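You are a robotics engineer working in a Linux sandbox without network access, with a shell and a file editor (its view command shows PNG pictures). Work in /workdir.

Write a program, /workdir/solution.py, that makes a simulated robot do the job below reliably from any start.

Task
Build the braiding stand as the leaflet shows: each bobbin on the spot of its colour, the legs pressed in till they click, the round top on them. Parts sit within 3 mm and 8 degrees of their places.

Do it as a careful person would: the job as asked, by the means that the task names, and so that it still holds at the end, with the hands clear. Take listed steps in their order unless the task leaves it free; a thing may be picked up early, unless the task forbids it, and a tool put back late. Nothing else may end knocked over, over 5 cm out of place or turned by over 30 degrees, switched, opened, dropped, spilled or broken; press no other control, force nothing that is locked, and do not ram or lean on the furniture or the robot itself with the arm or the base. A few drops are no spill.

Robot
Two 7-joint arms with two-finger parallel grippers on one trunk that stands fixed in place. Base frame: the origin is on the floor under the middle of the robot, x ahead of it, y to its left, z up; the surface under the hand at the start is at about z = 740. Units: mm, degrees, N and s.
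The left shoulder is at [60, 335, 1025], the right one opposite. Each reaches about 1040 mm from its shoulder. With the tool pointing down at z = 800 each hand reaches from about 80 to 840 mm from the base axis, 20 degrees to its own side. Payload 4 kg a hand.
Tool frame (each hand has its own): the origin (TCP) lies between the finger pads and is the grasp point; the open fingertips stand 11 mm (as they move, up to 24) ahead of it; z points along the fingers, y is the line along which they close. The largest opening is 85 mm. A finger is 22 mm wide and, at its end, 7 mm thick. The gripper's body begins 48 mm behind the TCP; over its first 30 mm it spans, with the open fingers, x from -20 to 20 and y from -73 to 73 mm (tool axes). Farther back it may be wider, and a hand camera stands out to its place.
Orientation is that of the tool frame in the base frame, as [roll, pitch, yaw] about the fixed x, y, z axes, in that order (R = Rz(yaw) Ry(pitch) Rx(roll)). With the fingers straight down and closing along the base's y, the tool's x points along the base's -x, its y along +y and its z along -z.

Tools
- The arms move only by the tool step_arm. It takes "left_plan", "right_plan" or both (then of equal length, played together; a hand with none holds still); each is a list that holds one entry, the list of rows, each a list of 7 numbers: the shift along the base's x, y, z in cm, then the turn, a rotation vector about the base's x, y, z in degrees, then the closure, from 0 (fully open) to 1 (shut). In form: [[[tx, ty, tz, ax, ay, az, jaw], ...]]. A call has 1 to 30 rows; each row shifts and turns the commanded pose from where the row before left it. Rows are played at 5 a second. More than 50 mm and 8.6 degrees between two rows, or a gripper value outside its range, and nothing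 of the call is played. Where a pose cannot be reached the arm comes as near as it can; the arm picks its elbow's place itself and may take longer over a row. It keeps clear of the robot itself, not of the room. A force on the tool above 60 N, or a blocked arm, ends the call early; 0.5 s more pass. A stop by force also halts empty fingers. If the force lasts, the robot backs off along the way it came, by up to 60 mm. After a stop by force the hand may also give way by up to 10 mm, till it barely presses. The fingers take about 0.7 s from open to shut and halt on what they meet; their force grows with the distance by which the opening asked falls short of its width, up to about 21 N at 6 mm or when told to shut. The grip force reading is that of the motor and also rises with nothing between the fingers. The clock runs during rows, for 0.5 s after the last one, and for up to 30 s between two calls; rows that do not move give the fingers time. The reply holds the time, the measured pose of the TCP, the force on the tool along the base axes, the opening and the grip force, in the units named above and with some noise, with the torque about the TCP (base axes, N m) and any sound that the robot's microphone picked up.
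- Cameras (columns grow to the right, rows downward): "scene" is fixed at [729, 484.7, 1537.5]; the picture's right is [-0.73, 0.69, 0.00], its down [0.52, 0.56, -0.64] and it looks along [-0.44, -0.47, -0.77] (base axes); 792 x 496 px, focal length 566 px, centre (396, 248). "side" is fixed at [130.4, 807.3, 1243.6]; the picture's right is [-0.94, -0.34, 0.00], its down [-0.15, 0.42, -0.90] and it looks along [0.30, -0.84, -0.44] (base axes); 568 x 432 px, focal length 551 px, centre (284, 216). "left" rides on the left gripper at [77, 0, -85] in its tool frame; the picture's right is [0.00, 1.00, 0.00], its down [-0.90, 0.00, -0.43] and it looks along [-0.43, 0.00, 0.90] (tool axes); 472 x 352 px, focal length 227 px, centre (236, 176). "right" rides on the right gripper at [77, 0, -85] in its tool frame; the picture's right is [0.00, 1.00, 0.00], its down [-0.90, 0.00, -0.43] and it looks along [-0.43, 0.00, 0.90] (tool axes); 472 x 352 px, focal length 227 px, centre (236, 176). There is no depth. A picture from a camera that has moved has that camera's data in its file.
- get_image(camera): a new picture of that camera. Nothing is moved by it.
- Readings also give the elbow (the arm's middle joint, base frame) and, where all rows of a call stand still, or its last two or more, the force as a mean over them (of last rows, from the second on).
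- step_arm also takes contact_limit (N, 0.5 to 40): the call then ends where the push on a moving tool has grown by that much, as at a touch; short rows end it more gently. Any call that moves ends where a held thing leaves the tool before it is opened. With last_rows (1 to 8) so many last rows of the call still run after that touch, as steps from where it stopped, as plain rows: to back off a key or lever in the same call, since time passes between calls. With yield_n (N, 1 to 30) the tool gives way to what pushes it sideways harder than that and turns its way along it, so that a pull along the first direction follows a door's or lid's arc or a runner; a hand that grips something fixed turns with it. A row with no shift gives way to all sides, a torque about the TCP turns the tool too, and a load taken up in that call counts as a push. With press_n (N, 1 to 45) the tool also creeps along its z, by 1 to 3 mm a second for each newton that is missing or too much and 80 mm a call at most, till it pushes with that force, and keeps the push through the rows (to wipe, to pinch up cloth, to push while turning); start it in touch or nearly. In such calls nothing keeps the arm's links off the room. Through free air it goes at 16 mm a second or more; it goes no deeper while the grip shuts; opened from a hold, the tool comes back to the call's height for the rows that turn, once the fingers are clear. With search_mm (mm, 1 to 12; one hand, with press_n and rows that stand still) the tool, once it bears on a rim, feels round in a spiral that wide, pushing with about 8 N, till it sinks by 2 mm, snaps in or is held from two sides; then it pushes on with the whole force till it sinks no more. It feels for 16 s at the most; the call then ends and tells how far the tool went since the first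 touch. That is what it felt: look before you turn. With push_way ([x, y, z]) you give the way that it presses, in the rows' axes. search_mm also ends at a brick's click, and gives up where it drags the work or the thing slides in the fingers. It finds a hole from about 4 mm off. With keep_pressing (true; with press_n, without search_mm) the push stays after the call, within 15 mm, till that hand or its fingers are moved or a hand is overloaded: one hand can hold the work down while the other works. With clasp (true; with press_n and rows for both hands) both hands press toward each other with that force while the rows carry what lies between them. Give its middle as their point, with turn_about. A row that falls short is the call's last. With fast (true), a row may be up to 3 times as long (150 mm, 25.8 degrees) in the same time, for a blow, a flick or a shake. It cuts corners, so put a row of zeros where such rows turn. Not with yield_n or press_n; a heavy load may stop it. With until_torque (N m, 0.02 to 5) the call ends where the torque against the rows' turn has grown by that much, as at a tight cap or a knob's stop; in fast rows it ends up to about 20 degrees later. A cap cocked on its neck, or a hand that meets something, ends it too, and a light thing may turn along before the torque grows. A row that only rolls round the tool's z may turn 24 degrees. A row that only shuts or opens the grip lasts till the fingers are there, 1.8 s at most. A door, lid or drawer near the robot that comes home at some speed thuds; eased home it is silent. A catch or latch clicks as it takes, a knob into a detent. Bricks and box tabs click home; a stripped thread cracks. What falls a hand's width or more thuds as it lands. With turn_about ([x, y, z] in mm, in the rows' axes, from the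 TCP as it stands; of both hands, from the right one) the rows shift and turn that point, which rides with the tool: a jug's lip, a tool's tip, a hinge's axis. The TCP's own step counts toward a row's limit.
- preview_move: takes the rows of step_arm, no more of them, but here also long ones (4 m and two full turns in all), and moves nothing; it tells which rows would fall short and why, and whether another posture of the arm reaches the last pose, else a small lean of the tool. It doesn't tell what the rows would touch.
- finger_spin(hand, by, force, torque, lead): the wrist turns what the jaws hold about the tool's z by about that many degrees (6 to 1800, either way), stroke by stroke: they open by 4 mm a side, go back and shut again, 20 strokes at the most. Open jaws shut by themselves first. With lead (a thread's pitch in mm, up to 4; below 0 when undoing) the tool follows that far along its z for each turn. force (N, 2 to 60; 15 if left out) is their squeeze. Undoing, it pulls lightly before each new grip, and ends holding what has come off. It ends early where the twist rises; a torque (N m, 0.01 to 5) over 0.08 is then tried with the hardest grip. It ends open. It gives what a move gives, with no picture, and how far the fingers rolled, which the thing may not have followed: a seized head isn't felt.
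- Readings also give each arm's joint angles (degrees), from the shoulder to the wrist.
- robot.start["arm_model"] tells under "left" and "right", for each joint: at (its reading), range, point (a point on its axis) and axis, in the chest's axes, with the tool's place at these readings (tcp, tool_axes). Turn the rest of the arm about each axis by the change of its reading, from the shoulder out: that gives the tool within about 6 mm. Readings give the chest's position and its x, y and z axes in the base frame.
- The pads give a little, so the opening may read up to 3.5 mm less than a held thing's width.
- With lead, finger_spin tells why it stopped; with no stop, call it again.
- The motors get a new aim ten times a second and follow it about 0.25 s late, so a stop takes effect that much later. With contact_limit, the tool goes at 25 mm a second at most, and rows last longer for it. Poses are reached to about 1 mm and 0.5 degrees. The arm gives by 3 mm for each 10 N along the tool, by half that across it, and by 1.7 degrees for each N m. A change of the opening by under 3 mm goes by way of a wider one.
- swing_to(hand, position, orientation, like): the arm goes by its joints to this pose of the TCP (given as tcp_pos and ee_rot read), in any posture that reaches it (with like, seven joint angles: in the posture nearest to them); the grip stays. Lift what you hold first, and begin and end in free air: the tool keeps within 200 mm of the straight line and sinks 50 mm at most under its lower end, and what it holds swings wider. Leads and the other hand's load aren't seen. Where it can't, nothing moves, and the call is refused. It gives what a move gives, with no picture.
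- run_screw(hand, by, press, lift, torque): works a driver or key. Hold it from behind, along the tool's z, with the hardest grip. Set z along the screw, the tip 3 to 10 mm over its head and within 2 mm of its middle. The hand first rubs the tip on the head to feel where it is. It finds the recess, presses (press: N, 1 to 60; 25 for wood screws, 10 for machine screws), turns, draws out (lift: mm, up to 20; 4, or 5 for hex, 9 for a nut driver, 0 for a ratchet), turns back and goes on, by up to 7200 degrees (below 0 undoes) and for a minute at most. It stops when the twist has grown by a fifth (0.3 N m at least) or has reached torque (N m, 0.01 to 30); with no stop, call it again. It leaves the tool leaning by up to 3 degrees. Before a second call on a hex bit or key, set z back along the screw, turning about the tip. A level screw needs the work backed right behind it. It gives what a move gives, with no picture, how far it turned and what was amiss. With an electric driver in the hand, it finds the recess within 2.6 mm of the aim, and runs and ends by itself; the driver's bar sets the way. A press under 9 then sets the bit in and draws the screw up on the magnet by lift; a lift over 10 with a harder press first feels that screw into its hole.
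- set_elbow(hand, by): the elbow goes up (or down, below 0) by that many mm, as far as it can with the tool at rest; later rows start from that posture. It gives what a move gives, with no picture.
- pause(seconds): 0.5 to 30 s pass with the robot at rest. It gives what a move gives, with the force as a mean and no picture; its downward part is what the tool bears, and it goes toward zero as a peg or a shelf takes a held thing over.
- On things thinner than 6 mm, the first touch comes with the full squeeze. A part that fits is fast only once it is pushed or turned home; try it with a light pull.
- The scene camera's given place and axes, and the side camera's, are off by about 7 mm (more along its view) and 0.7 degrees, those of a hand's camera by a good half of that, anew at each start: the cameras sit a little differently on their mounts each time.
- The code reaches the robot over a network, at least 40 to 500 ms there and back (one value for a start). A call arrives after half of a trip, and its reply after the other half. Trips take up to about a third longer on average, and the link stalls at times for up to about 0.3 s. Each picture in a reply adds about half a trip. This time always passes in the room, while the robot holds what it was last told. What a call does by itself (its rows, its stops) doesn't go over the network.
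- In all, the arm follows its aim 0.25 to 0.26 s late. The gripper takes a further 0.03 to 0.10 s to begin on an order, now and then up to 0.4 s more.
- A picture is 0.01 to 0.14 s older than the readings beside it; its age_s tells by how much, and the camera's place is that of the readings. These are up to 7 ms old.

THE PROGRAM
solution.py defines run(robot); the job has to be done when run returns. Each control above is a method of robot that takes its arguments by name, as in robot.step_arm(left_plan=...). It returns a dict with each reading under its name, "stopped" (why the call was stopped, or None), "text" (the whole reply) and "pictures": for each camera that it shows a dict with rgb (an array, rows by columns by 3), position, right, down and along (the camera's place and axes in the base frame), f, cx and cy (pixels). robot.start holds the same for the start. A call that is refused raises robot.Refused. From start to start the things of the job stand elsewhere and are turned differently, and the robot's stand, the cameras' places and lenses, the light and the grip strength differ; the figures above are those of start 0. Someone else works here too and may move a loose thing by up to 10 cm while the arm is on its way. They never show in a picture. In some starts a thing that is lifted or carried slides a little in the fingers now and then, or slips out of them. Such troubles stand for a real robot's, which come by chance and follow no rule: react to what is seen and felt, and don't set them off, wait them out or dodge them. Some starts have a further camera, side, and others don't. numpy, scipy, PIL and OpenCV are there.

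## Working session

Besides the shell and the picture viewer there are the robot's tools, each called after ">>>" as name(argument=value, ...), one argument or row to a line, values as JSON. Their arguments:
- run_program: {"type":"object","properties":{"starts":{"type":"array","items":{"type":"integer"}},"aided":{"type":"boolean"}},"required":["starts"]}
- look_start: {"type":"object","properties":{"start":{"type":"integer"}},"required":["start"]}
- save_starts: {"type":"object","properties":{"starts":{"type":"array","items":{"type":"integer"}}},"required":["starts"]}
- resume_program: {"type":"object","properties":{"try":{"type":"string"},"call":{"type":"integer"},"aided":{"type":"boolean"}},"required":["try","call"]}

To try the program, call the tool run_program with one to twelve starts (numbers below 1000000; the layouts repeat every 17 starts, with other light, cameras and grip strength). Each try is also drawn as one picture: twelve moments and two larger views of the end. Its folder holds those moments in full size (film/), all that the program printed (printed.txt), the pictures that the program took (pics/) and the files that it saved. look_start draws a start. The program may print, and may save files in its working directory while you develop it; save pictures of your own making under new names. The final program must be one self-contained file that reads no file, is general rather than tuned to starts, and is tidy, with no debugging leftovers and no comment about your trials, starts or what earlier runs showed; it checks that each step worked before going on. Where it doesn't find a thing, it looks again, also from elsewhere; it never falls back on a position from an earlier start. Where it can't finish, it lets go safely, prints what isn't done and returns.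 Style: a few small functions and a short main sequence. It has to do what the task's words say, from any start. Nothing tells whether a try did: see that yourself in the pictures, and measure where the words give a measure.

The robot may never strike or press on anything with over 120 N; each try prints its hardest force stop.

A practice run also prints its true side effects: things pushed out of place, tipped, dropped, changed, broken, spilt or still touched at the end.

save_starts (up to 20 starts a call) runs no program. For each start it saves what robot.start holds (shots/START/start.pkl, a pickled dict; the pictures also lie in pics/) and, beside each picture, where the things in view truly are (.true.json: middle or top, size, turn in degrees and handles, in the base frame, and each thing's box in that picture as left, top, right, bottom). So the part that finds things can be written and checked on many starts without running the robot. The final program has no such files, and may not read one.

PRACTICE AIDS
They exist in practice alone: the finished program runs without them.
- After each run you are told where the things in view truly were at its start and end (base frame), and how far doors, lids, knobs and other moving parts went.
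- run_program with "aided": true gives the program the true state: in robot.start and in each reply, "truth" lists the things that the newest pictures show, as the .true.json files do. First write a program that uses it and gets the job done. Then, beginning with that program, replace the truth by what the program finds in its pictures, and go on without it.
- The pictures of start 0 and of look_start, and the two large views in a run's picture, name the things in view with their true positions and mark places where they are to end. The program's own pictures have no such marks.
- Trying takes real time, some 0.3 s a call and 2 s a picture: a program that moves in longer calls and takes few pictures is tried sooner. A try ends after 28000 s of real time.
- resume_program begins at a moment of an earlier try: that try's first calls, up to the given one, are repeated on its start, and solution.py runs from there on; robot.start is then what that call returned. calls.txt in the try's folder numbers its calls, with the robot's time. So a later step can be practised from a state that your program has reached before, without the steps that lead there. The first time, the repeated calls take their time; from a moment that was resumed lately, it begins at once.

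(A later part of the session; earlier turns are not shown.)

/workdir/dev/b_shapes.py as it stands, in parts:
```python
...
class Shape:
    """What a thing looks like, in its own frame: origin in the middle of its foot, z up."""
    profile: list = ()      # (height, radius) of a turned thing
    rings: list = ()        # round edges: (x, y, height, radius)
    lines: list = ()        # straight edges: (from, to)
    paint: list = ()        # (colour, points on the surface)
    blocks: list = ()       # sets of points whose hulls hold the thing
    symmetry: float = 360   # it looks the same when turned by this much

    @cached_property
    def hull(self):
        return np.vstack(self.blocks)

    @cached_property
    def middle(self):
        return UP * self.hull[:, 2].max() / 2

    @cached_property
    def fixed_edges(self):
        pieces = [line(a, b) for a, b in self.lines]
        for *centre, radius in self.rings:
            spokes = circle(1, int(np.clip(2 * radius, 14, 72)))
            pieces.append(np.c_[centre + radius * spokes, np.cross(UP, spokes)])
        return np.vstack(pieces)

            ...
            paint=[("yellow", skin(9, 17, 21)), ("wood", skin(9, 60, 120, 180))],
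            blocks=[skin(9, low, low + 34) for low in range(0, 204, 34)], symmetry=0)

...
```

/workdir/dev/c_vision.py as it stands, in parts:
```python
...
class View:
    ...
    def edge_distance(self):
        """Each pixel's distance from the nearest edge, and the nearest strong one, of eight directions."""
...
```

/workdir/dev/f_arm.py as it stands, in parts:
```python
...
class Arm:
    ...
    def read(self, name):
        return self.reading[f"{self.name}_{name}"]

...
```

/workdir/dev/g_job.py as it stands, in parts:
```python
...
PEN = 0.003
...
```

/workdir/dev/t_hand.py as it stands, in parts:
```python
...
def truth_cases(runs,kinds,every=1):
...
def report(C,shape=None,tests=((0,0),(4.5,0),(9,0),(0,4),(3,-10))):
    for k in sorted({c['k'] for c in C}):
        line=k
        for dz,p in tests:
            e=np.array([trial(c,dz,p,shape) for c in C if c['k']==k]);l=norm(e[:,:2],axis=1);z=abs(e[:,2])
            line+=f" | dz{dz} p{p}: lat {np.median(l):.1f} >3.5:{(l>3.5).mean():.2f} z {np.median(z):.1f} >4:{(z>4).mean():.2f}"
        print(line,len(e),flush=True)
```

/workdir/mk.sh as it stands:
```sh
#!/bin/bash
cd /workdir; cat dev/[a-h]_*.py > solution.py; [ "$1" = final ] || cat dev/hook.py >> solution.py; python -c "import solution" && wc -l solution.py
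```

```bash
cd /workdir && cat dev/e_scene.py dev/f_arm.py
```

```text
# ---------------------------------------------------------------- what stands where

FLAT, FREE = (8, 8, 2, 0.1, 0.1, 3), (6, 6, 5, 8, 8, 8)     # how far a fit may move a thing
GLIMPSED, SEEN, SURE = 0.2, 0.3, 0.45                       # grades of likeness
LEANS = (0, 15, -15, 25, -25, 35, -35, 45, -45, 55, -55, 75, -75, 90, -90)


@dataclass
class Kind:
    """How a part is handled."""
    width: float            # between the pads
    entry: float            # how far it goes into or onto its place
    heights: tuple          # at which the pads may hold it
    leans: tuple = LEANS    # of the tool against the part's axis
    offsets: tuple = (0,)   # of the pads' middle from that axis

    def grasps(self):
        """The tool's poses in the part's frame, each with a cost."""
        for height, lean, offset, depth in product(self.heights, self.leans, self.offsets, (10, 16, 24)):
            if depth < 24 or lean > 30:
                yield (pose((0, offset, height), (0, lean, 0)) @ DOWN @ pose(UP * -depth),
                       (depth - 10) / 4 + abs(height - self.heights[0]) / 6 + abs(lean) / 10)


@dataclass(eq=False)
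class Thing:
    name: str
    shape: Shape
    kind: Kind = None
    seat: np.ndarray = None     # where it is to end, in the frame of the stand's base
    pose: np.ndarray = None     # where it last was
    lost: bool = True           # it has to be looked for
    clicked: bool = False
    done: bool = False

    @property
    def middle(self):
        return apply(self.pose, self.shape.middle)

    def variants(self):
        """Other poses that look much like the thing's own."""
        if self.shape is BASE:
            return [spun(self.pose, turn) for turn in range(-6, 7, 2)]
        if self.shape is TOP:
            return [spun(self.pose, turn) for turn in range(-45, 45, 3)]
        tilts = np.array([1, 2, 3]) * (1.5 if self.shape is LEG else 10)
        return [moved(self.pose, turn=tilt * self.pose[:3, :3] @ way, about=self.shape.middle)
                for tilt in tilts for way in circle(1, 8)]


class Relief:
    """The heights of what stands on the table."""

    def __init__(self, blocks, floor):
        heights = draw_heights(np.zeros((1000, 700), np.float32), blocks, self.cells)
        self.heights = {0: np.maximum(heights, np.float32(floor))}

    @staticmethod
    def cells(points):
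        return np.clip((points[..., :2] + (300, 1000)) / 2, 0, (699, 999))

    def under(self, points, margin=0):
        """The greatest height within the margin of each point."""
        if margin not in self.heights:
            disc = cv2.getStructuringElement(cv2.MORPH_ELLIPSE, (margin + 1, margin + 1))
            self.heights[margin] = cv2.dilate(self.heights[0], disc)
        column, row = np.moveaxis(self.cells(points).round().astype(int), -1, 0)
        return self.heights[margin][row, column]

    def overlap(self, poses, body, margin):
        """How deep the body's points reach into the relief at each of the poses."""
        points = body @ poses[:, :3, :3].transpose(0, 2, 1) + poses[:, None, :3, 3]
        return (self.under(points, margin) - points[..., 2]).max(1)


class Scene:
    def __init__(self):
        self.base, self.board = Thing("base", BASE), Thing("board", BOARD)
        self.leaflet = Thing("leaflet", LEAFLET)
        self.weight = Thing("counterweight", WEIGHT, Kind(28, 8, (24, 20)), pose(UP * 12))
        self.bobbins = [Thing(f"{colour} bobbin", bobbin_shape(colour), Kind(36, 22, (16, 19, 22)),
                              pose((*at, BASE_TOP))) for colour, at in SPOTS.items()]
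        self.legs = [Thing(f"leg {n}", LEG, Kind(18, 14, (172,))) for n in range(1, 5)]
        self.top = Thing("round top", TOP, Kind(55, 10, (14,), (0, 12, -12), (47.5, -47.5)), pose(UP * 200))
        self.things = [self.base, self.board, self.leaflet, self.top, *self.legs, *self.bobbins, self.weight]

    @property
    def parts(self):
        """In the leaflet's order."""
        return [self.weight, *self.bobbins, *self.legs, self.top]

    def to_do(self):
        return [part for part in self.parts if not part.done]

    def place_of(self, part):
        return self.base.pose @ part.seat

    def blocks(self, *without):
        return [apply(thing.pose, block) for thing in self.things
                if thing.pose is not None and thing not in without for block in thing.shape.blocks]

    def relief(self, *without, least=0):
        """As long as the tall things aren't found, they are taken to stand everywhere."""
        if self.board.lost or self.leaflet.lost:
            return Relief([], TABLE_Z + 275)
        return Relief(self.blocks(*without), self.board.pose[2, 3] + least)

    def move(self, thing, T):
        """Notes where a thing is; what has been built goes with the base."""
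        thing.pose, thing.lost = T, False
        for part in self.parts:
            if part.done:
                part.pose = self.place_of(part)

    def prepare(self, views, thing):
        blocks = self.blocks(thing, self.board)
        for view in views:
            view.prepare(blocks)

    def confirm(self, thing, views):
        """Looks for a thing where it was thought to be, and tells whether it is there."""
        self.prepare(views, thing)
        T, score = self.refine(thing, views)
        thing.lost = score < SEEN
        if not thing.lost:
            self.move(thing, T)
        return not thing.lost

    def refine(self, thing, views):
        """The pose near the thing's own that suits the pictures, and its likeness."""
        shape, T = thing.shape, thing.pose
        if shape is BASE:
            return steady(search(shape, views, [T], (0, 0, 0), 3, (2, 2, 0.5, 0.05, 0.05, 1)),
                          search(shape, views, thing.variants(), (12, 12, 0), 3, FLAT))
        others = search(shape, views, thing.variants(), (9, 9, 6), 3, FREE)
        return others if shape is TOP else steady(search(shape, views, [T], (9, 9, 6), 3, FREE), others)

    def find(self, thing, views):
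        """The thing's likeliest pose anywhere in the pictures, and its likeness."""
        self.prepare(views, thing)
        taken = [part.middle for part in self.parts if part is not thing and not part.lost]
        best = None, 0
        for guesses, extent, step in self.hunches(thing, views):
            guesses = [T for T in guesses if all(norm(apply(T, thing.shape.middle) - at) > 18 for at in taken)]
            if guesses:
                found = search(thing.shape, views, guesses, (*extent, 0), step, FREE if thing.kind else FLAT)
                best = max(best, found, key=lambda pair: pair[1])
            if best[1] > SURE:
                break
        if thing.kind and best[1]:
            best = self.refine(replace(thing, pose=best[0]), views)
        return (self.top_end_up(thing.shape, best[0]), best[1]) if thing in self.bobbins and best[1] else best

    def hunches(self, thing, views):
        """Poses at which to seek a thing, the likeliest kind first; how far round them; in which steps."""
        if thing is self.base:
            yield [pose((*place[:2], TABLE_Z + MAT_TOP), UP * turn) @ pose((70, 0, 0))
                   for place in patches("red", views) for turn in range(0, 360, 6)], (18, 18), 6
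        elif thing is self.board:
            yield [spun(raised(self.base.pose, -MAT_TOP), turn) for turn in range(-35, 36, 5)], (140, 140), 12
        elif thing is self.leaflet:
            yield [pose((680, 0, TABLE_Z), UP * turn) for turn in range(-35, 36, 5)], (220, 300), 16
        elif thing is self.top:
            yield [self.place_of(thing)], (20, 20), 4
            yield [raised(self.board.pose, height) for height in (24, MAT_TOP, 0)], (225, 450), 9
        else:
            yield [self.board.pose @ pose(hole) for hole in RACK if thing in self.legs], (4, 4), 4
            seat = [] if thing.seat is None else [self.place_of(thing)]
            yield seat + self.rests(thing.shape, views), (12, 12), 4

    def rests(self, shape, views):
        """The ways in which a small part can stand or lie where its colour shows."""
        colour, painted = shape.paint[0]
        radius, height = shape.hull[:, 0].max(), painted[:, 2].mean()
        ground, poses = self.relief(*self.parts, self.leaflet), []
        for place in patches(colour, views):
            for level in np.unique(ground.under(place + circle(15, 6))):
                poses.append(pose((*place[:2], level)))
                poses += [pointing(way, (*place[:2], level + radius) - height * way)
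                          for way in circle(1, 72 if shape is LEG else 18)]
        return poses

    def top_end_up(self, shape, T):
        """A bobbin's ends look alike. One that has tipped off the board has its top away from it."""
        outward = (apply(inv(self.board.pose) @ T, shape.middle) / (*BOARD_HALF, np.inf)) ** 9
        if T[:3, 2] @ (unit(self.board.pose[:3, :3] @ outward) + 2 * UP) > 0:
            return T
        return moved(T, turn=180 * T[:3, 1], about=shape.middle)

    def settled(self, part):
        """The part's pose with its y level; made upright or level, and set on the ground, if it nearly is."""
        height, axis = part.kind.heights[0], part.pose[:3, 2]
        held = apply(part.pose, UP * height)
        if angle(axis, UP) < 10:
            axis = UP
        elif abs(axis[2]) < 0.05:
            axis = unit(axis * (1, 1, 0))
        T = pointing(axis, held - height * axis)
        gap = self.relief(*self.parts).under(held) - apply(T, part.shape.hull)[:, 2].min()
        return raised(T, gap) if abs(gap) < 5 else T

    def free_spot(self, part):
        """The roomiest pose in which the part can lie on the mat with its top to the side."""
        relief, hull, spots = self.relief(part), part.shape.hull, []
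        for x, y in grid(range(-120, 121, 15), range(-320, 321, 20)):
            T = pointing((0, 1 if y > 0 else -1, 0))
            T = moved(T, (x, y, 0) - apply(T, part.shape.middle))
            if (abs(apply(T, hull)[:, :2]) < BOARD_HALF - 12).all():
                T = self.board.pose @ raised(T, MAT_TOP - apply(T, hull)[:, 2].min())
                room = sum(relief.overlap(T[None], hull, margin)[0] < 3 for margin in (10, 20, 30, 50, 80))
                spots.append((room - norm(apply(T, part.shape.middle) - part.middle) / 500, T))
        return max(spots, key=lambda spot: spot[0])[1]

    def in_place(self, part):
        """Whether the part is seen down in its seat, which leaves it less play than is allowed."""
        off = inv(self.place_of(part)) @ part.pose
        return norm(off[:2, 3]) < 4.5 and abs(off[2, 3]) < 5 and angle(off[:3, 2], UP) < 8


# ---------------------------------------------------------------- moving an arm

def posture(side, poses):
    """The wrist's distance from the shoulder, its bend and its roll, with the elbow up."""
    y, z, at = np.moveaxis(poses[..., :3, 1:], -1, 0)
    span = at - 310 * z - (60, 335 * side, 1025)
    reach, way = norm(span, axis=-1, keepdims=True), unit(span)
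    along = (421 ** 2 - 314 ** 2 + reach ** 2) / (2 * reach)
    elbow = along * way + np.sqrt(np.maximum(421 ** 2 - along ** 2, 0)) * unit(UP - way[..., 2:] * way)
    forearm = unit(span - elbow)
    hinge = np.cross(forearm, z)
    roll = np.arctan2((np.cross(y, hinge) * z).sum(-1), -(y * hinge).sum(-1))
    return reach[..., 0], np.degrees(np.arccos((forearm * z).sum(-1))), np.degrees(roll)


def strain(side, poses):
    """0 for an easy posture, more toward the arm's limits, infinite beyond them."""
    reach, bend, roll = posture(side, poses)
    used = np.array([(reach - 640) / 80, (360 - reach) / 90, (bend - 95) / 17, (50 - bend) / 32,
                     (abs(roll) - 110) / 45]).clip(0)
    return np.where(used.max(0) < 1, 2 * (used ** 2).sum(0), np.inf)


def between(A, B, twist=0.0, step=40):
    """Even steps from A to B, which roll the tool the way round that comes nearest to twist."""
    swing = unit(np.cross(A[:3, 2], B[:3, 2])) * angle(A[:3, 2], B[:3, 2])
    roll = heading(inv(moved(A, turn=swing)) @ B)
    roll += 360 * round((twist - roll) / 360)
    shift = B[:3, 3] - A[:3, 3]
    count = int(max(norm(shift) / step, np.hypot(norm(swing), roll) / step * 5)) + 1
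    return np.array([moved(spun(A, t * roll), t * shift, t * swing) for t in np.linspace(0, 1, count + 1)])


class Arm:
    def __init__(self, robot, name, scene):
        self.robot, self.name, self.scene = robot, name, scene
        self.side = 1 if name == "left" else -1
        self.reading, self.lens = robot.start, Lens()
        self.opening = 85
        self.load = self.origin = None      # the part in the hand, and where it was taken from
        self.grip = None                    # its pose in the tool frame

    def read(self, name):
        return self.reading[f"{self.name}_{name}"]

    @property
    def pose(self):
        turn = Rotation.from_euler("xyz", self.read("ee_rot"), degrees=True)
        return pose(self.read("tcp_pos"), turn.as_rotvec(degrees=True))

    def call(self, control, **arguments):
        try:
            reply = getattr(self.robot, control)(**arguments)
        except self.robot.Refused as refusal:
            raise Trouble(f"{control} was refused: {refusal}") from refusal
        if self.load and self.load.shape is LEG and "snap" in reply["text"]:
            self.load.clicked = True
        return reply

    def plan(self, path):
        """The path as the rows of a call."""
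        steps = [difference(A, B) for A, B in zip(path, path[1:])]
        rows = [[*(shift / 10).tolist(), *turn.tolist(), 1 - self.opening / 85] for shift, turn in steps]
        return {f"{self.name}_plan": [rows]}

    def play(self, path, **options):
        """Moves along the path, and tells whether a touch ended the move."""
        path = [path[0], *(T for A, B in zip(path, path[1:]) for T in between(A, B)[1:]), path[-1]]
        for first in range(0, len(path) - 1, 30):
            self.reading = self.call("step_arm", **self.plan(path[first:first + 31]), **options)
            self.check_load()
            if self.reading["stopped"] and not options:
                raise Trouble(self.reading["stopped"])
            if self.reading["stopped"]:
                return True
        return False

    def check_load(self):
        part = self.load
        if part:
            part.pose = self.pose @ self.grip
            if "left the tool" in self.reading["text"] or self.read("gripper_width") < part.kind.width - 7:
                part.lost, self.load = True, None
                raise Trouble(f"the {part.name} slipped out of the fingers")

    def go(self, T, **options):
        return self.play(between(self.pose, T), **options)

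    def set_opening(self, width):
        self.opening = min(width, 85)
        self.play([self.pose] * 4)

    def press(self, force, **options):
        self.play([self.pose] * 6, press_n=force, push_way=[0, 0, -1], **options)

    def body(self):
        """Points of the hand and of what it holds, in the tool frame."""
        points = hand_points(self.read("gripper_width"))
        return np.vstack([points, apply(self.grip, self.load.shape.hull)]) if self.load else points

    def route(self, goal):
        """Paths up, across and down to the goal: the lowest that is clear of all things."""
        start, relief, body = self.pose, self.scene.relief(self.load, least=50), self.body()
        roll = self.side * self.read("joint angles")[6]
        path = between(start, goal, posture(self.side, goal)[2] - roll, step=12)
        t = np.linspace(0, 1, len(path))
        aside = np.sin(np.pi * t)[:, None] * unit(np.cross(UP, goal[:3, 3] - start[:3, 3]))
        routes = []
        for bow in (0, 70, -70, 140, -140):
            across = path.copy()
            across[:, :3, 3] += bow * aside
            needed = across[:, 2, 3] + relief.overlap(across, body, 14) + 18
            for level in range(760, 1500, 10):
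                across[:, 2, 3] = (1 - t) * max(start[2, 3], level) + t * max(goal[2, 3], level)
                if (across[:, 2, 3] > needed).all():
                    break
            too_far = max(posture(self.side, across)[0].max() - 700, 0)
            routes.append((across[:, 2, 3].mean() + abs(bow) / 3 + 10 * too_far, across))
        across = min(routes, key=lambda route: route[0])[1]
        return [between(start, across[0]), [*across[:-1:3], across[-1]], between(across[-1], goal)]

    def travel(self, goal):
        for path in self.route(goal):
            if np.abs(path[-1] - path[0]).max() > 0.01:
                self.play([self.pose, *path[1:]])

    def can_reach(self, goal):
        path = np.vstack(self.route(goal))
        path = path[np.linspace(0, len(path) - 1, min(len(path), 30)).round().astype(int)]
        return "short" not in self.call("preview_move", **self.plan(path))["text"]

    def aimed(self, target, distance, way, roll):
        """The pose, with the tool along way and this roll, whose camera sees the target from that far."""
        T = pointing(way)
        for _ in range(3):
            T[:3, 3] = target - T[:3, :3] @ (distance * np.array([-0.2, 0, 0.98]) + (77, 0, -85))
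            T = spun(T, roll - posture(self.side, T)[2])
        return T

    def look(self):
        picture = self.call("get_image", camera=self.name)["pictures"][self.name]
        boxes = hand_boxes(self.read("gripper_width"))[:7]
        return View(picture, self.lens, [apply(self.pose, box(*corners)) for corners in boxes])
```

```bash
cd /workdir && cat dev/g_job.py dev/hook.py
```

```text
# ---------------------------------------------------------------- looking about

def call_on(arm, arms):
    """Parks the other arm, so that this one has the table to itself."""
    for other in arms:
        place = pose((330, 500 * other.side, 1100)) @ DOWN
        if other is not arm and norm(other.pose[:3, 3] - place[:3, 3]) > 10:
            roll = np.clip(other.side * other.read("joint angles")[6], -110, 110)
            other.travel(spun(place, roll - posture(other.side, place)[2]))


def view_from(arm, target, distance, lean, roll):
    """A picture of the target, with the tool leaning forward and inward as given, clear of all things."""
    way = (lean[0], -arm.side * lean[1], -1)
    T = arm.aimed(target, distance, way, roll * np.sign(arm.side * arm.read("joint angles")[6]))
    arm.travel(raised(T, max(0, arm.scene.relief().overlap(T[None], arm.body(), 20)[0] + 20)))
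    return arm.look()


def view_beside(arm, T):
    """A picture from a little to the side of this pose; with one from the pose, it tells distances."""
    aside = np.array([T @ pose((0, y, 0)) for y in (-70, 70)])
    lifts = np.maximum(arm.scene.relief(least=50).overlap(aside, arm.body(), 14) + 20, 0)
    best = np.argmin(lifts + posture(arm.side, aside)[0] / 4)
    arm.travel(raised(aside[best], lifts[best]))
    return arm.look()


def sweep(arm, arms):
    """Pictures of this arm's half of the table."""
    call_on(arm, arms)
    return [view_from(arm, np.array([x, y * arm.side, TABLE_Z]), 420, (x / 3000, 0), 110)
            for x, y in ((330, 380), (620, 380), (620, 90), (330, 90))]


def circle_round(place, arms, arm=None):
    """Pictures of one place from several sides; unless an arm is named, by the nearer one."""
    arm = arm or max(arms, key=lambda arm: arm.side * place[1])
    call_on(arm, arms)
    return [view_from(arm, np.array([*place[:2], TABLE_Z + MAT_TOP]), 350, lean, roll)
            for lean, roll in (((0.1, 0.45), 130), ((0.4, 0), 75), ((0, 0.1), 15), ((0.25, -0.15), 130))]


def set_up(arm, arms):
    """Finds the base and calibrates the arm's camera on it; gives the pictures taken."""
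    scene = arm.scene
    for _ in range(3):
        views = sweep(arm, arms)
        T, score = max((scene.find(scene.base, [view]) for view in views), key=lambda pair: pair[1])
        if score > SEEN:
            close = circle_round(T[:3, 3], arms, arm)
            T = calibrate(arm.lens, close, [search(BASE, [view], [T], (18, 18, 0), 6, FLAT)[0] for view in close])
            if min(likeness(BASE, T, [view])[0] for view in close) > SURE:
                arm.lens.cast = colour_cast(close, T)
                scene.move(scene.base, T)
                return views + close
            arm.lens.mount = pose()
    raise Trouble(f"the {arm.name} camera doesn't find the base")


def locate(thing, arms, views=()):
    """Finds a thing in these pictures or near where it last was, else anywhere on the table."""
    scene, views = arms[0].scene, list(views) or circle_round(thing.middle, arms)
    for next_arm in [*arms, None]:
        T, score = scene.find(thing, views)
        if GLIMPSED < score < SURE:
            views += circle_round(apply(T, thing.shape.middle), arms)
            T, score = scene.find(thing, views)
        if score > (SURE if next_arm else SEEN):
            return scene.move(thing, T)
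        if next_arm:
            views += sweep(next_arm, arms)
    raise Trouble(f"the {thing.name} is nowhere to be seen")


def survey(scene, arms):
    views = [view for arm in arms for view in set_up(arm, arms)]
    for thing in scene.things:
        if thing.lost:
            locate(thing, arms, views)


def inspect(scene, arms):
    """Looks the stand over; what isn't seen in its place counts as not done."""
    views = circle_round(scene.base.middle, arms)
    if not scene.confirm(scene.base, views):
        locate(scene.base, arms, views)
    for part in [scene.weight, *scene.bobbins, scene.top]:
        part.done = False
        part.done = scene.confirm(part, views) and scene.in_place(part)
        part.lost = not part.done


# ---------------------------------------------------------------- choosing a grasp

PEN = 0.003
SPARE = 14      # the fingers open this much wider than a part


def turns(T, step):
    return np.array([spun(T, degrees) for degrees in range(0, 360, step or 15)])


def effort(arm, poses, relief, body):
    """What each pose costs in strain, tilt and closeness to things; infinite where it won't do."""
    tilt = np.degrees(np.arccos(-poses[:, 2, 2].clip(-1, 1)))
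    cost = np.maximum(strain(arm.side, poses), strain(arm.side, raised(poses, 70))) + (tilt / 40) ** 2
    cost += abs(posture(arm.side, poses)[2] - arm.side * arm.read("joint angles")[6]) / 400
    cost[(tilt > 60) | (abs(poses[:, 2, 1]) > 0.15)] = np.inf
    for margin, price in ((4, np.inf), (8, 2), (16, 1)):
        open_ = np.isfinite(cost)
        cost[open_] += np.where(relief.overlap(poses[open_], body, margin) > -1.5, price, 0)
    return cost


def easiest(arm, poses, costs):
    """The cheapest of the poses that the arm can really reach, or None."""
    return next((poses[k] for k in np.argsort(costs)[:3]
                 if np.isfinite(costs[k]) and arm.can_reach(poses[k])), None)


def hand_about(part):
    """Points of a hand that opens and shuts on the part."""
    return np.vstack([hand_points(part.kind.width + SPARE), hand_points(part.kind.width)])


def choose_grasp(part, goal, arms):
    """An arm and a pose from which it can bring the part to the goal; None twice if there is none."""
    scene, plans = arms[0].scene, []
    relief, body, places = scene.relief(part), hand_about(part), [turns(T, 0) for T in (scene.settled(part), goal)]
    for arm, (grasp, cost) in product(arms, part.kind.grasps()):
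        ends = [place @ grasp for place in places]
        costs = [effort(arm, poses, relief, body) for poses in ends]
        plans.append((cost + costs[0].min() + costs[1].min(), arm, ends, costs))
    for cost, arm, ends, costs in sorted(plans, key=lambda plan: plan[0])[:8]:
        if np.isfinite(cost):
            call_on(arm, arms)
            start, end = map(partial(easiest, arm), ends, costs)
            if start is not None and end is not None:
                return arm, start
    return None, None


# ---------------------------------------------------------------- handling a part

def aim(arm, part, grasp):
    """Measures the part anew from two close places, and gives the grasp set right by that."""
    scene = arm.scene
    grip = inv(scene.settled(part)) @ grasp
    views = [view_beside(arm, raised(grasp, 70))]
    arm.travel(raised(grasp, 55))
    if not scene.confirm(part, [*views, arm.look()]):
        raise Trouble(f"the {part.name} isn't where it was")
    planned, grasp = grasp, scene.settled(part) @ grip
    if norm(difference(planned, grasp)[1]) > 12 or scene.relief(part).overlap(grasp[None], hand_about(part), 2) > 1:
        raise Trouble(f"the {part.name} needs another grasp")
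    return grasp


def pick(arm, part, grasp):
    arm.set_opening(part.kind.width + SPARE)
    grasp = aim(arm, part, grasp)
    arm.go(raised(grasp, 40))
    if arm.go(grasp, contact_limit=4):
        arm.go(raised(arm.pose, 1))
    part.lost = True
    if norm(difference(arm.pose, grasp)[0]) > 6:
        raise Trouble(f"the hand doesn't get to the {part.name}")
    arm.set_opening(0)
    if abs(arm.read("gripper_width") - part.kind.width) > 5.5:
        raise Trouble(f"the fingers didn't close on the {part.name}")
    arm.origin = part.pose if part.shape is TOP else arm.scene.settled(part)
    arm.load, arm.grip = part, inv(arm.pose) @ arm.origin
    arm.scene.move(part, arm.origin)
    check_grip(arm, first=True)
    arm.go(raised(arm.pose, 45))


def check_grip(arm, first=False):
    """Measures how the part sits in the fingers; gives the picture.

    One picture tells little of distance. So at first the part's height is taken as known,
    and later it is taken to slide downward rather than to the side.
    """
    part, view, tool = arm.load, arm.look(), arm.pose
    arm.scene.prepare([view], part)
    axes = np.transpose([np.cross(tool[:3, 1], UP), tool[:3, 1], UP])
    spread = (2.5, 1.5, 0.3, 0.7, 1, 3) if first else (0.5, 0.7, 3, 0.5, 0.3, 2)
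    near = search(part.shape, [view], part.variants() if part.shape is TOP else [part.pose],
                  (2, 2, 0) if first else (0, 0, 6), 2, spread, axes)
    swung = [tool @ pose(turn=(0, turn, 0)) @ arm.grip for turn in range(-24, 25, 2)]
    T, score = search(part.shape, [view], swung, (8, 0, 14), 2, (3, 2, 3, 1, 3, 1), axes)
    change = difference(inv(arm.grip), inv(T) @ tool)
    T, score = steady(near, (T, score - PEN * sum(map(norm, change))))
    if score > SEEN:
        part.pose, arm.grip = T, inv(tool) @ T
    return view


def over(arm, goal, height):
    """The tool's pose, with the least turn, that holds the part this high over the goal."""
    step = arm.load.shape.symmetry or 0.01
    return raised(spun(goal, step * round(heading(inv(goal) @ arm.load.pose) / step)), height) @ inv(arm.grip)


def roomy_pose(arm, goal):
    """The tool's pose that holds the part at the goal, turned so that the hand has room there."""
    part = arm.load
    poses = turns(goal, part.shape.symmetry) @ inv(arm.grip)
    end = easiest(arm, poses, effort(arm, raised(poses, 3), arm.scene.relief(part), hand_about(part)))
    if end is None:
        raise Trouble(f"there is no room for the hand that sets the {part.name} down")
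    return end


def check_base(arm):
    """Measures the held part and the base in one picture."""
    if not arm.scene.confirm(arm.scene.base, [check_grip(arm)]):
        raise Trouble("the base isn't where it was")


def line_up(arm):
    """Brings the held part just over its place, steering by the pictures; tells whether the way was free."""
    part, scene = arm.load, arm.scene
    end = roomy_pose(arm, scene.place_of(part))
    clear_of_base = pose((0, 4.5 * arm.grip[1, 3] * (part is scene.top), 0))
    arm.travel(raised(end @ clear_of_base, part.kind.entry + 40))
    check_base(arm)
    arm.travel(over(arm, scene.place_of(part), part.kind.entry + 28))
    for share in (1, 0.8, 0.6, 0.6):
        shift, turn = difference(arm.pose, over(arm, scene.place_of(part), part.kind.entry + 7))
        if arm.go(moved(arm.pose, share * shift, share * turn), contact_limit=4):
            return False
        (check_grip if part is scene.top else check_base)(arm)
        off = inv(scene.place_of(part)) @ part.pose
        if norm(off[:2, 3]) < 0.9 and angle(off[:3, 2], UP) < 2:
            break
    return True


def lower(arm, goal):
    """Lowers the held part till it bears, feeling for the way in if it stops early; tells whether it is in."""
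    part = arm.load

    def is_in():
        return part.clicked or part.pose[2, 3] - goal[2, 3] < part.kind.entry / 2

    arm.go(raised(arm.pose, goal[2, 3] - part.pose[2, 3] - 12), contact_limit=9)
    if not is_in():
        arm.press(8, search_mm=4)
    return is_in()


def press_home(arm):
    """Presses a leg in till it clicks; if no click is heard, a light pull tells whether it is fast."""
    leg = arm.load
    if not leg.clicked:
        arm.press(18)
    if not leg.clicked:
        leg.clicked = arm.go(raised(arm.pose, 12), contact_limit=4.5)
    return leg.clicked


def insert(arm):
    """Puts the held part into its seat, and tells whether it went home."""
    part = arm.load
    return line_up(arm) and lower(arm, arm.scene.place_of(part)) and (part.shape is not LEG or press_home(arm))


def let_go(arm):
    """Opens the fingers a little, and takes the hand up and away."""
    arm.load = None
    arm.set_opening(arm.read("gripper_width") + SPARE)
    arm.go(raised(arm.pose, 65))


def set_down(arm, goal):
    arm.travel(raised(roomy_pose(arm, goal), 30))
    lower(arm, goal)
    let_go(arm)


def empty_hand(arm):
    """After trouble, what the hand holds goes back where it was, or else straight down till it bears."""
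    if arm.load:
        arm.load.lost = True
        with suppress(Trouble):
            set_down(arm, arm.origin)
    if arm.opening == 0:
        arm.load = None
        if arm.read("gripper_width") > 8:
            arm.go(raised(arm.pose, TABLE_Z - arm.pose[2, 3]), contact_limit=4)
        let_go(arm)


# ---------------------------------------------------------------- the job

def turn_round(part, scene, arms):
    """Lays a part that lies awkwardly where a hand can stand it up."""
    spot = scene.free_spot(part)
    arm, grasp = choose_grasp(part, spot, arms)
    if not arm or part.pose[2, 2] > 0.7:
        part.lost = True
        raise Trouble(f"no hand can bring the {part.name} to its place")
    pick(arm, part, grasp)
    set_down(arm, spot)


def fit_in(part, scene, arms):
    """One go at taking a part and putting it in its seat."""
    arm, grasp = choose_grasp(part, scene.place_of(part), arms)
    if not arm:
        return turn_round(part, scene, arms)
    pick(arm, part, grasp)
    if not any(insert(arm) for _ in range(3)):
        raise Trouble(f"the {part.name} doesn't go into its place")
    let_go(arm)
    if part.shape is not LEG:
        views = [arm.look(), view_beside(arm, arm.pose)]
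        if not (scene.confirm(part, views) and scene.in_place(part)):
            scene.base.lost = part.lost = True
            raise Trouble(f"the {part.name} isn't seen in its place")


def install(part, scene, arms):
    for _ in range(10):
        try:
            for thing in (scene.base, part):
                if thing.lost:
                    locate(thing, arms)
            if part.clicked if part.shape is LEG else scene.in_place(part):
                part.done, part.pose = True, scene.place_of(part)
                return
            fit_in(part, scene, arms)
        except Trouble as trouble:
            print(f"Trying again: {trouble}.")
            for arm in arms:
                empty_hand(arm)
    raise Trouble(f"the {part.name} can't be put in its place")


def share_out_holes(scene):
    """The leg nearest to the base goes to the farthest hole, so that none is carried over another."""
    way = np.mean([leg.middle for leg in scene.legs], 0) - scene.base.middle
    scene.legs.sort(key=lambda leg: leg.middle @ way)
    seats = sorted((pose((*hole, 6)) for hole in HOLES), key=lambda seat: (scene.base.pose @ seat)[:3, 3] @ way)
    for leg, seat in zip(scene.legs, seats):
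        leg.seat = seat


def run(robot):
    scene = Scene()
    arms = [Arm(robot, name, scene) for name in ("right", "left")]
    try:
        survey(scene, arms)
        share_out_holes(scene)
        for _ in range(3):
            for part in scene.to_do():
                install(part, scene, arms)
            inspect(scene, arms)
            if not scene.to_do():
                break
    except Trouble as trouble:
        print(f"Giving up: {trouble}.")
    with suppress(Trouble):
        call_on(None, arms)
    left = ", ".join(part.name for part in scene.to_do())
    print(f"Not in place: {left}." if left else "The braiding stand is built.")


# ---- development hook: records every call, traces the steps
import pickle as _pickle, traceback as _tb, time as _time
np.set_printoptions(suppress=True, linewidth=200, precision=1)
_S = {'truth': {}, 'n': 0, 't': 0, 'pics': 0}
_trace = []
_print = print
def _say(*a): _trace.append(' '.join(map(str, (f"[{_S['n']} {_S['t']:.0f}s p{_S['pics']}]", *a))))
def print(*a): _say('PRINT', *a); _print(*a)
class _Spy:
    def __init__(s, robot):
        s._r, s.start, s.Refused = robot, robot.start, robot.Refused
        s.log = [('start', {}, robot.start)]
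    def __getattr__(s, name):
        def call(**kw):
            out = getattr(s._r, name)(**kw)
            s.log.append((name, kw, out)); _S['n'] += 1; _S['t'] = out.get('time_s', _S['t'])
            if name == 'get_image': _S['pics'] += 1; _S['truth'] = out.get('truth', [])
            else:
                odd = [l for l in out['text'].split('\n') if any(w in l for w in ("heard", "stopped", "short", "out of reach", "felt", "search", "sank"))]
                if odd: _say('   >', ' | '.join(l.split('; the commanded')[0].replace('the force on the tool changed by as much as was asked', 'touch')[:170] for l in odd), {k: v for k, v in kw.items() if 'plan' not in k}, [out.get(k[:-4] + 'wrist_force') for k in kw if 'plan' in k])
            return out
        return call
def _err(thing):
    if thing.pose is None: return ''
    key = thing.name.split()[0]
    c = apply(thing.pose, thing.shape.middle)
    tt = [t for t in _S['truth'] if key in t['name']]
    tilt = angle(thing.pose[:3, 2], UP)
    if not tt: return f"at {c} tilt {tilt:.1f}"
    t = min(tt, key=lambda t: norm(c - t['centre']))
    return f"at {c} tilt {tilt:.1f}/{t['tilt']} err {c - t['centre']}"
def _inhand(arm):
    c = apply(arm.load.pose, arm.load.shape.middle)
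    tt = [t for t in _S['truth'] if arm.load.name.split()[0] in t['name']]
    return f"TRUE {apply(inv(arm.pose), min(tt, key=lambda t: norm(c - t['centre']))['centre'])}" if tt else ''
def _wrap(owner, name, tell):
    f = owner[name] if isinstance(owner, dict) else getattr(owner, name)
    def g(*a, **k):
        t = _time.process_time()
        r = f(*a, **k)
        m = tell(r, *a, **k)
        if m: _say(name, m, f"({_time.process_time() - t:.0f}s)" if _time.process_time() - t > 3 else '')
        return r
    owner.__setitem__(name, g) if isinstance(owner, dict) else setattr(owner, name, g)
_G = globals()
def _at(th, T): return _err(replace(th, pose=T))
_wrap(_G, 'steady', lambda r, a, b: _S.update(pair=f"{a[1]:.2f}/{b[1]:.2f}{'!' if r is b else ''}"))
_wrap(Scene, 'refine', lambda r, *a: _S.update(score=r[1]))
_wrap(Scene, 'find', lambda r, s, th, v: (len(v) > 1) and f"{th.name} {r[1]:.2f} {_at(th, r[0])}")
_wrap(Scene, 'confirm', lambda r, s, th, v: f"{th.name} {r} {_S['score']:.2f} ({_S.get('pair')}) {_err(th)}")
_wrap(_G, 'calibrate', lambda r, lens, v, b: f"{np.r_[difference(pose(), lens.mount)]} {[round(float(likeness(BASE, r, [x])[0]), 2) for x in v]} {_at(Thing('base', BASE), r)}")
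_wrap(_G, 'check_grip', lambda r, arm, **k: f"{_S['pair']} w {arm.read('gripper_width')} grip {apply(arm.grip, arm.load.shape.middle)} {_inhand(arm)} axis {np.degrees(arm.grip[:2, 2])} {_err(arm.load)} off {apply(inv(arm.scene.place_of(arm.load)), arm.load.pose[:3, 3])}")
_wrap(_G, 'choose_grasp', lambda r, part, *a, **k: f"===== {part.name} " + (f"{r[0].name} {r[1][:3, 3]} z {r[1][:3, 2] * 10} posture {np.array(posture(r[0].side, r[1]))}" if r[0] else 'NONE'))
_wrap(_G, 'insert', lambda r, arm: f"{r} short {arm.load.pose[2, 3] - arm.scene.place_of(arm.load)[2, 3]:.1f}" if arm.load else str(r))
_cases = []
_cg = check_grip
def check_grip(arm, **k):
    prior = arm.grip
    v = _cg(arm, **k)
    _cases.append(dict(n=_S['n'], first=bool(k), name=arm.load.name, side=arm.name, mount=arm.lens.mount, cast=arm.lens.cast, tool=arm.pose, width=arm.read('gripper_width'), prior=prior, grip=arm.grip, base=arm.scene.base.pose, blocks=arm.scene.blocks(arm.load, arm.scene.board, arm.scene.base)))
    return v
_run = run
def run(robot):
    spy = _Spy(robot)
    try:
        _run(spy)
    except Exception:
        print(_tb.format_exc())
    finally:
        open('trace.txt', 'w').write('\n'.join(_trace) + '\n')
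        _pickle.dump(spy.log, open('log.pkl', 'wb')); _pickle.dump(_cases, open('cases.pkl', 'wb'))
```

```bash
cd /workdir && cat dev/t_hand.py tmp/w.py; diff old/c_vision.py dev/c_vision.py; diff old/b_shapes.py dev/b_shapes.py; cat dev/off.py dev/case.py; ls runs
```

```text
exec(open('/workdir/dev/case.py').read())
import collections
class A: pass
def truth_cases(runs,kinds,every=1):
    out=[]
    for run in runs:
        name=None
        for c in cases(run):
            first=c.get('first',c['name']!=name or c['n']-n>12);name=c['name'];n=c['n']
            if first: prior=c['prior']
            k=name.split()[-1] if 'leg' not in name else 'leg'
            tt=min([t for t in c['truth'] if name.split()[0] in t['name']] or [None],key=lambda t:t and norm(apply(c['tool']@prior,c['shape'].middle)-t['centre']))
            if not tt or k not in kinds: continue
            T=c['tool']@prior
            if abs(angle(T[:3,2],UP)-tt['tilt'])>2.5 and abs(180-angle(T[:3,2],UP)-tt['tilt'])>2.5: continue
            c['true']=moved(T,tt['centre']-apply(T,c['shape'].middle));c['k']=k;c['run']=run
            out.append(c)
    return out[::every]
def trial(c,dz,pitch,shape=None):
    S=Scene();S.blocks=lambda *w:c['blocks']
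    a=A();a.scene=S;a.pose=c['tool'];a.look=lambda:c['view'];a.load=[p for p in S.parts if p.name==c['name']][0]
    if shape: a.load.shape=shape
    P=pose((0,0,12));a.load.pose=raised(a.pose@P@pose(turn=(0,pitch,0))@inv(P)@inv(a.pose)@c['true'],dz);a.grip=inv(a.pose)@a.load.pose
    check_grip(a)
    return a.load.pose[:3,3]-c['true'][:3,3]
def report(C,shape=None,tests=((0,0),(4.5,0),(9,0),(0,4),(3,-10))):
    for k in sorted({c['k'] for c in C}):
        line=k
        for dz,p in tests:
            e=np.array([trial(c,dz,p,shape) for c in C if c['k']==k]);l=norm(e[:,:2],axis=1);z=abs(e[:,2])
            line+=f" | dz{dz} p{p}: lat {np.median(l):.1f} >3.5:{(l>3.5).mean():.2f} z {np.median(z):.1f} >4:{(z>4).mean():.2f}"
        print(line,len(e),flush=True)
exec(open('/workdir/dev/t_hand.py').read())
C=truth_cases([f'012_start{s}' for s in (1,2,3,6,7,8)],['leg'],3)
def variant(rings):
    sh=replace(LEG)
    pieces=[]
    for h,r,n in rings:
        sp=circle(1,n);pieces.append(np.c_[(0,0,h)+r*sp,np.cross(UP,sp)])
    sh.__dict__['fixed_edges']=np.vstack(pieces)
    return sh
V={'a':variant([(14,9,48),(193,9,40),(194,5,24),(204,2.8,20)]),
'b':variant([(14,9,96),(193,9,40),(194,5,24),(204,2.8,20)]),
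'c':variant([(14,9,60),(22,9,60),(193,9,40),(194,5,24),(204,2.8,20)])}
for k in sys.argv[1:]:
    STRONG=float(k[1:])
    for c in C: c['view'].__dict__.pop('edge_distance',None)
    print(k);report(C,V[k[0]],((0,0),(4.5,0),(0,4),(3,-10)))
9a10,12
> STRONG = 110
> 
> 
42c45
<         """For eight directions, each pixel's distance from the nearest edge of that direction."""
---
>         """Each pixel's distance from the nearest edge, and the nearest strong one, of eight directions."""
48,49c51,52
<         return np.array([cv2.distanceTransform(np.uint8(~edge | (abs((way - k + 4) % 8 - 4) > 1)),
<                                                cv2.DIST_L2, 3) for k in range(8)])
---
>         return np.array([[cv2.distanceTransform(np.uint8(~kept | (abs((way - k + 4) % 8 - 4) > 1)), cv2.DIST_L2, 3)
>                           for k in range(8)] for kept in (edge, edge & (np.hypot(dx, dy) > STRONG))])
146,147c149,151
<     total = sum(np.median(np.vstack([view.image[view.pixels(apply(base, points))[0]] for view in views]), 0)
<                 for colour, points in BASE.paint if colour != "yellow") / (1.05, 1, 1.08)
---
>     spots = [apply(base, circle(14, 8, BASE_TOP) + (*SPOTS[colour], 0)) for colour in ("red", "green", "blue")]
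>     total = sum(np.median(np.vstack([view.image[view.pixels(spot)[0]] for view in views]), 0)
>                 for spot in spots) / (1.05, 1, 1.08)
161c165
<         near = np.clip(1.5 - view.edge_distance[(way, *at)] / tolerance, 0, 1)
---
>         near = np.clip(1.5 - view.edge_distance[:, way, at[0], at[1]] / tolerance, 0, 1).mean(0)
175a180,184
> 
> 
> def steady(near, far):
>     """Of two fits, the near one, unless the far one is clearly better."""
>     return far if far[1] > near[1] + 0.08 else near
96c96,97
<              paint=[(colour, circle(14, 8, BASE_TOP) + (*at, 0)) for colour, at in SPOTS.items()],
---
>              lines=rectangle((-94, -94, BASE_TOP), (94, 94, BASE_TOP)),
>              paint=[(colour, circle(19, 12, BASE_TOP) + (*at, 0)) for colour, at in SPOTS.items()],
100c101
<             rings=rims((0, 75), (18, 74.5), (18, 22.8)) + [(*at, 18, 3) for at in HOLES],
---
>             rings=rims((0, 75), (18, 74), (18, 22.8)) + [(*at, 18, 3) for at in HOLES],
104c105
< MAT_TOP = 12
---
> MAT_TOP, BOARD_HALF = 12, np.array([155, 360])
109c110
<               blocks=[box((-155, -360, 0), (155, 360, MAT_TOP)), box((0, 175, 0), (110, 285, 32))]
---
>               blocks=[box((*-BOARD_HALF, 0), (*BOARD_HALF, MAT_TOP)), box((0, 175, 0), (110, 285, 32))]
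import pickle,glob,sys,time
src=''.join(open(f).read() for f in sorted(glob.glob('/workdir/dev/[a-h]_*.py')))
exec(compile(src,'sol','exec'))
np.set_printoptions(suppress=True,linewidth=200,precision=2)
sys.path.insert(0,'/workdir/dev')
from mont import montage
def load(d):
    L=pickle.load(open(d+'/log.pkl','rb'))
    T={}
    for n,kw,o in L:
        for t in o.get('truth',[]):
            k=t['name']
            if k=='stand leg': k=k+str(t['centre'][:2])
            T.setdefault(k,t)
    P={h:[o['pictures'][h] for n,kw,o in L if n=='get_image' and kw['camera']==h] for h in('left','right')}
    return L,T,P
def draw(view,items,crop=None,s=3,raw=None):
    im=np.clip(view.image[...,::-1],0,255).astype(np.uint8)
    if raw is not None: im=raw['rgb'][...,::-1].copy()
    o=np.zeros(2)
    if crop:
        sh,T=items[0]; c=view.project(apply(T,sh.middle)); o=c.round()-crop
        im=cv2.warpAffine(im,np.array([[1,0,-o[0]],[0,1,-o[1]]],float),(2*crop,2*crop))
    im=cv2.resize(im,None,fx=s,fy=s,interpolation=cv2.INTER_CUBIC)
    for sh,T in items:
        p,_=sh.outline(apply(inv(T),view.eye))
        for u in (view.project(apply(T,p))-o+.5)*s-.5:
            if abs(u).max()<5000: cv2.circle(im,tuple(int(round(v)) for v in u),1 if s>3 else 0,(255,0,255),-1)
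    return im
exec(open('/workdir/dev/off.py').read())
def cases(run):
    L=pickle.load(open(f'/workdir/runs/{run}/log.pkl','rb')); C=pickle.load(open(f'/workdir/runs/{run}/cases.pkl','rb'))
    S=Scene()
    for c in C:
        o=L[c['n']][2]; c['pic']=o['pictures'][c['side']]; c['truth']=o.get('truth',[]); c['shape']=[p for p in S.parts if p.name==c['name']][0].shape
        c['view']=View(c['pic'],Lens(c['mount'],c['cast']),[apply(c['tool'],box(*b)) for b in hand_boxes(c['width'])[:7]])
    return C
002_start2
003_start0
004_start0
005_start14
006_start1
006_start10
006_start11
006_start12
006_start14
006_start15
006_start16
006_start2
006_start3
006_start5
006_start8
006_start9
007_start0
008_start0
009_start14
009_start2
010_start0
010_start7
011_start0
011_start7
012_start1
012_start2
012_start3
012_start4
012_start5
012_start6
012_start7
012_start8
```

```bash
cd /workdir && python - <<'E'
import re
p='dev/c_vision.py';s=open(p).read()
s=s.replace("\n\nSTRONG = 110\n\n","\n",1)
s=s.replace('''"""Each pixel's distance from the nearest edge, and the nearest strong one, of eight directions."""''','''"""For eight directions, each pixel's distance from the nearest edge of that direction."""''')
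a=s.index("        return np.array([[cv2.distanceTransform");b=s.index("    @property\n    def eye")
s=s[:a]+'''        return np.array([cv2.distanceTransform(np.uint8(~edge | (abs((way - k + 4) % 8 - 4) > 1)),
                                               cv2.DIST_L2, 3) for k in range(8)])

'''+s[b:]
s=s.replace("view.edge_distance[:, way, at[0], at[1]] / tolerance, 0, 1).mean(0)","view.edge_distance[(way, *at)] / tolerance, 0, 1)")
open(p,'w').write(s)
p='dev/b_shapes.py';s=open(p).read()
s=s.replace("    symmetry: float = 360   # it looks the same when turned by this much\n","    symmetry: float = 360   # it looks the same when turned by this much\n    detail: float = 2       # points on a round edge for each mm of its radius\n")
s=s.replace("np.clip(2 * radius, 14, 72)","np.clip(self.detail * radius, 14, 72)")
s=s.replace("for low in range(0, 204, 34)], symmetry=0)","for low in range(0, 204, 34)], symmetry=0, detail=5)")
open(p,'w').write(s)
p='dev/g_job.py';s=open(p).read()
s=s.replace("PEN = 0.003\n","").replace("score - PEN * sum","score - 0.003 * sum")
open(p,'w').write(s)
E
sed -n 1,14p dev/c_vision.py; ./mk.sh; cat > tmp/w.py <<'E'
exec(open('/workdir/dev/t_hand.py').read())
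C=truth_cases([f'012_start{s}' for s in (1,2,3,6,7,8)],['leg'],3)
report(C,None,((0,0),(4.5,0),(0,4)))
E
time python tmp/w.py
```

```text
# ---------------------------------------------------------------- pictures

COLOURS = {"red": ((-25, 18), (0.5, 1)), "yellow": ((30, 65), (0.5, 1)), "green": ((75, 165), (0.3, 1)),
           "blue": ((212, 270), (0.3, 1)), "wood": ((22, 75), (0.1, 0.5)), "mat": ((160, 225), (0.07, 0.4)),
           "white": ((-60, 300), (0, 0.17))}       # ranges of hue and saturation


@dataclass
class Lens:
    """A camera's errors: where it sits in its given frame, and its colour cast."""
    mount: np.ndarray = field(default_factory=pose)
    cast: np.ndarray = field(default_factory=lambda: np.ones(3))
1233 solution.py
leg | dz0 p0: lat 0.3 >3.5:0.05 z 1.1 >4:0.13 | dz4.5 p0: lat 0.3 >3.5:0.05 z 1.0 >4:0.11 | dz0 p4: lat 3.5 >3.5:0.50 z 2.1 >4:0.42 38
real	0m23.279s
user	0m22.046s
sys	0m1.256s
```

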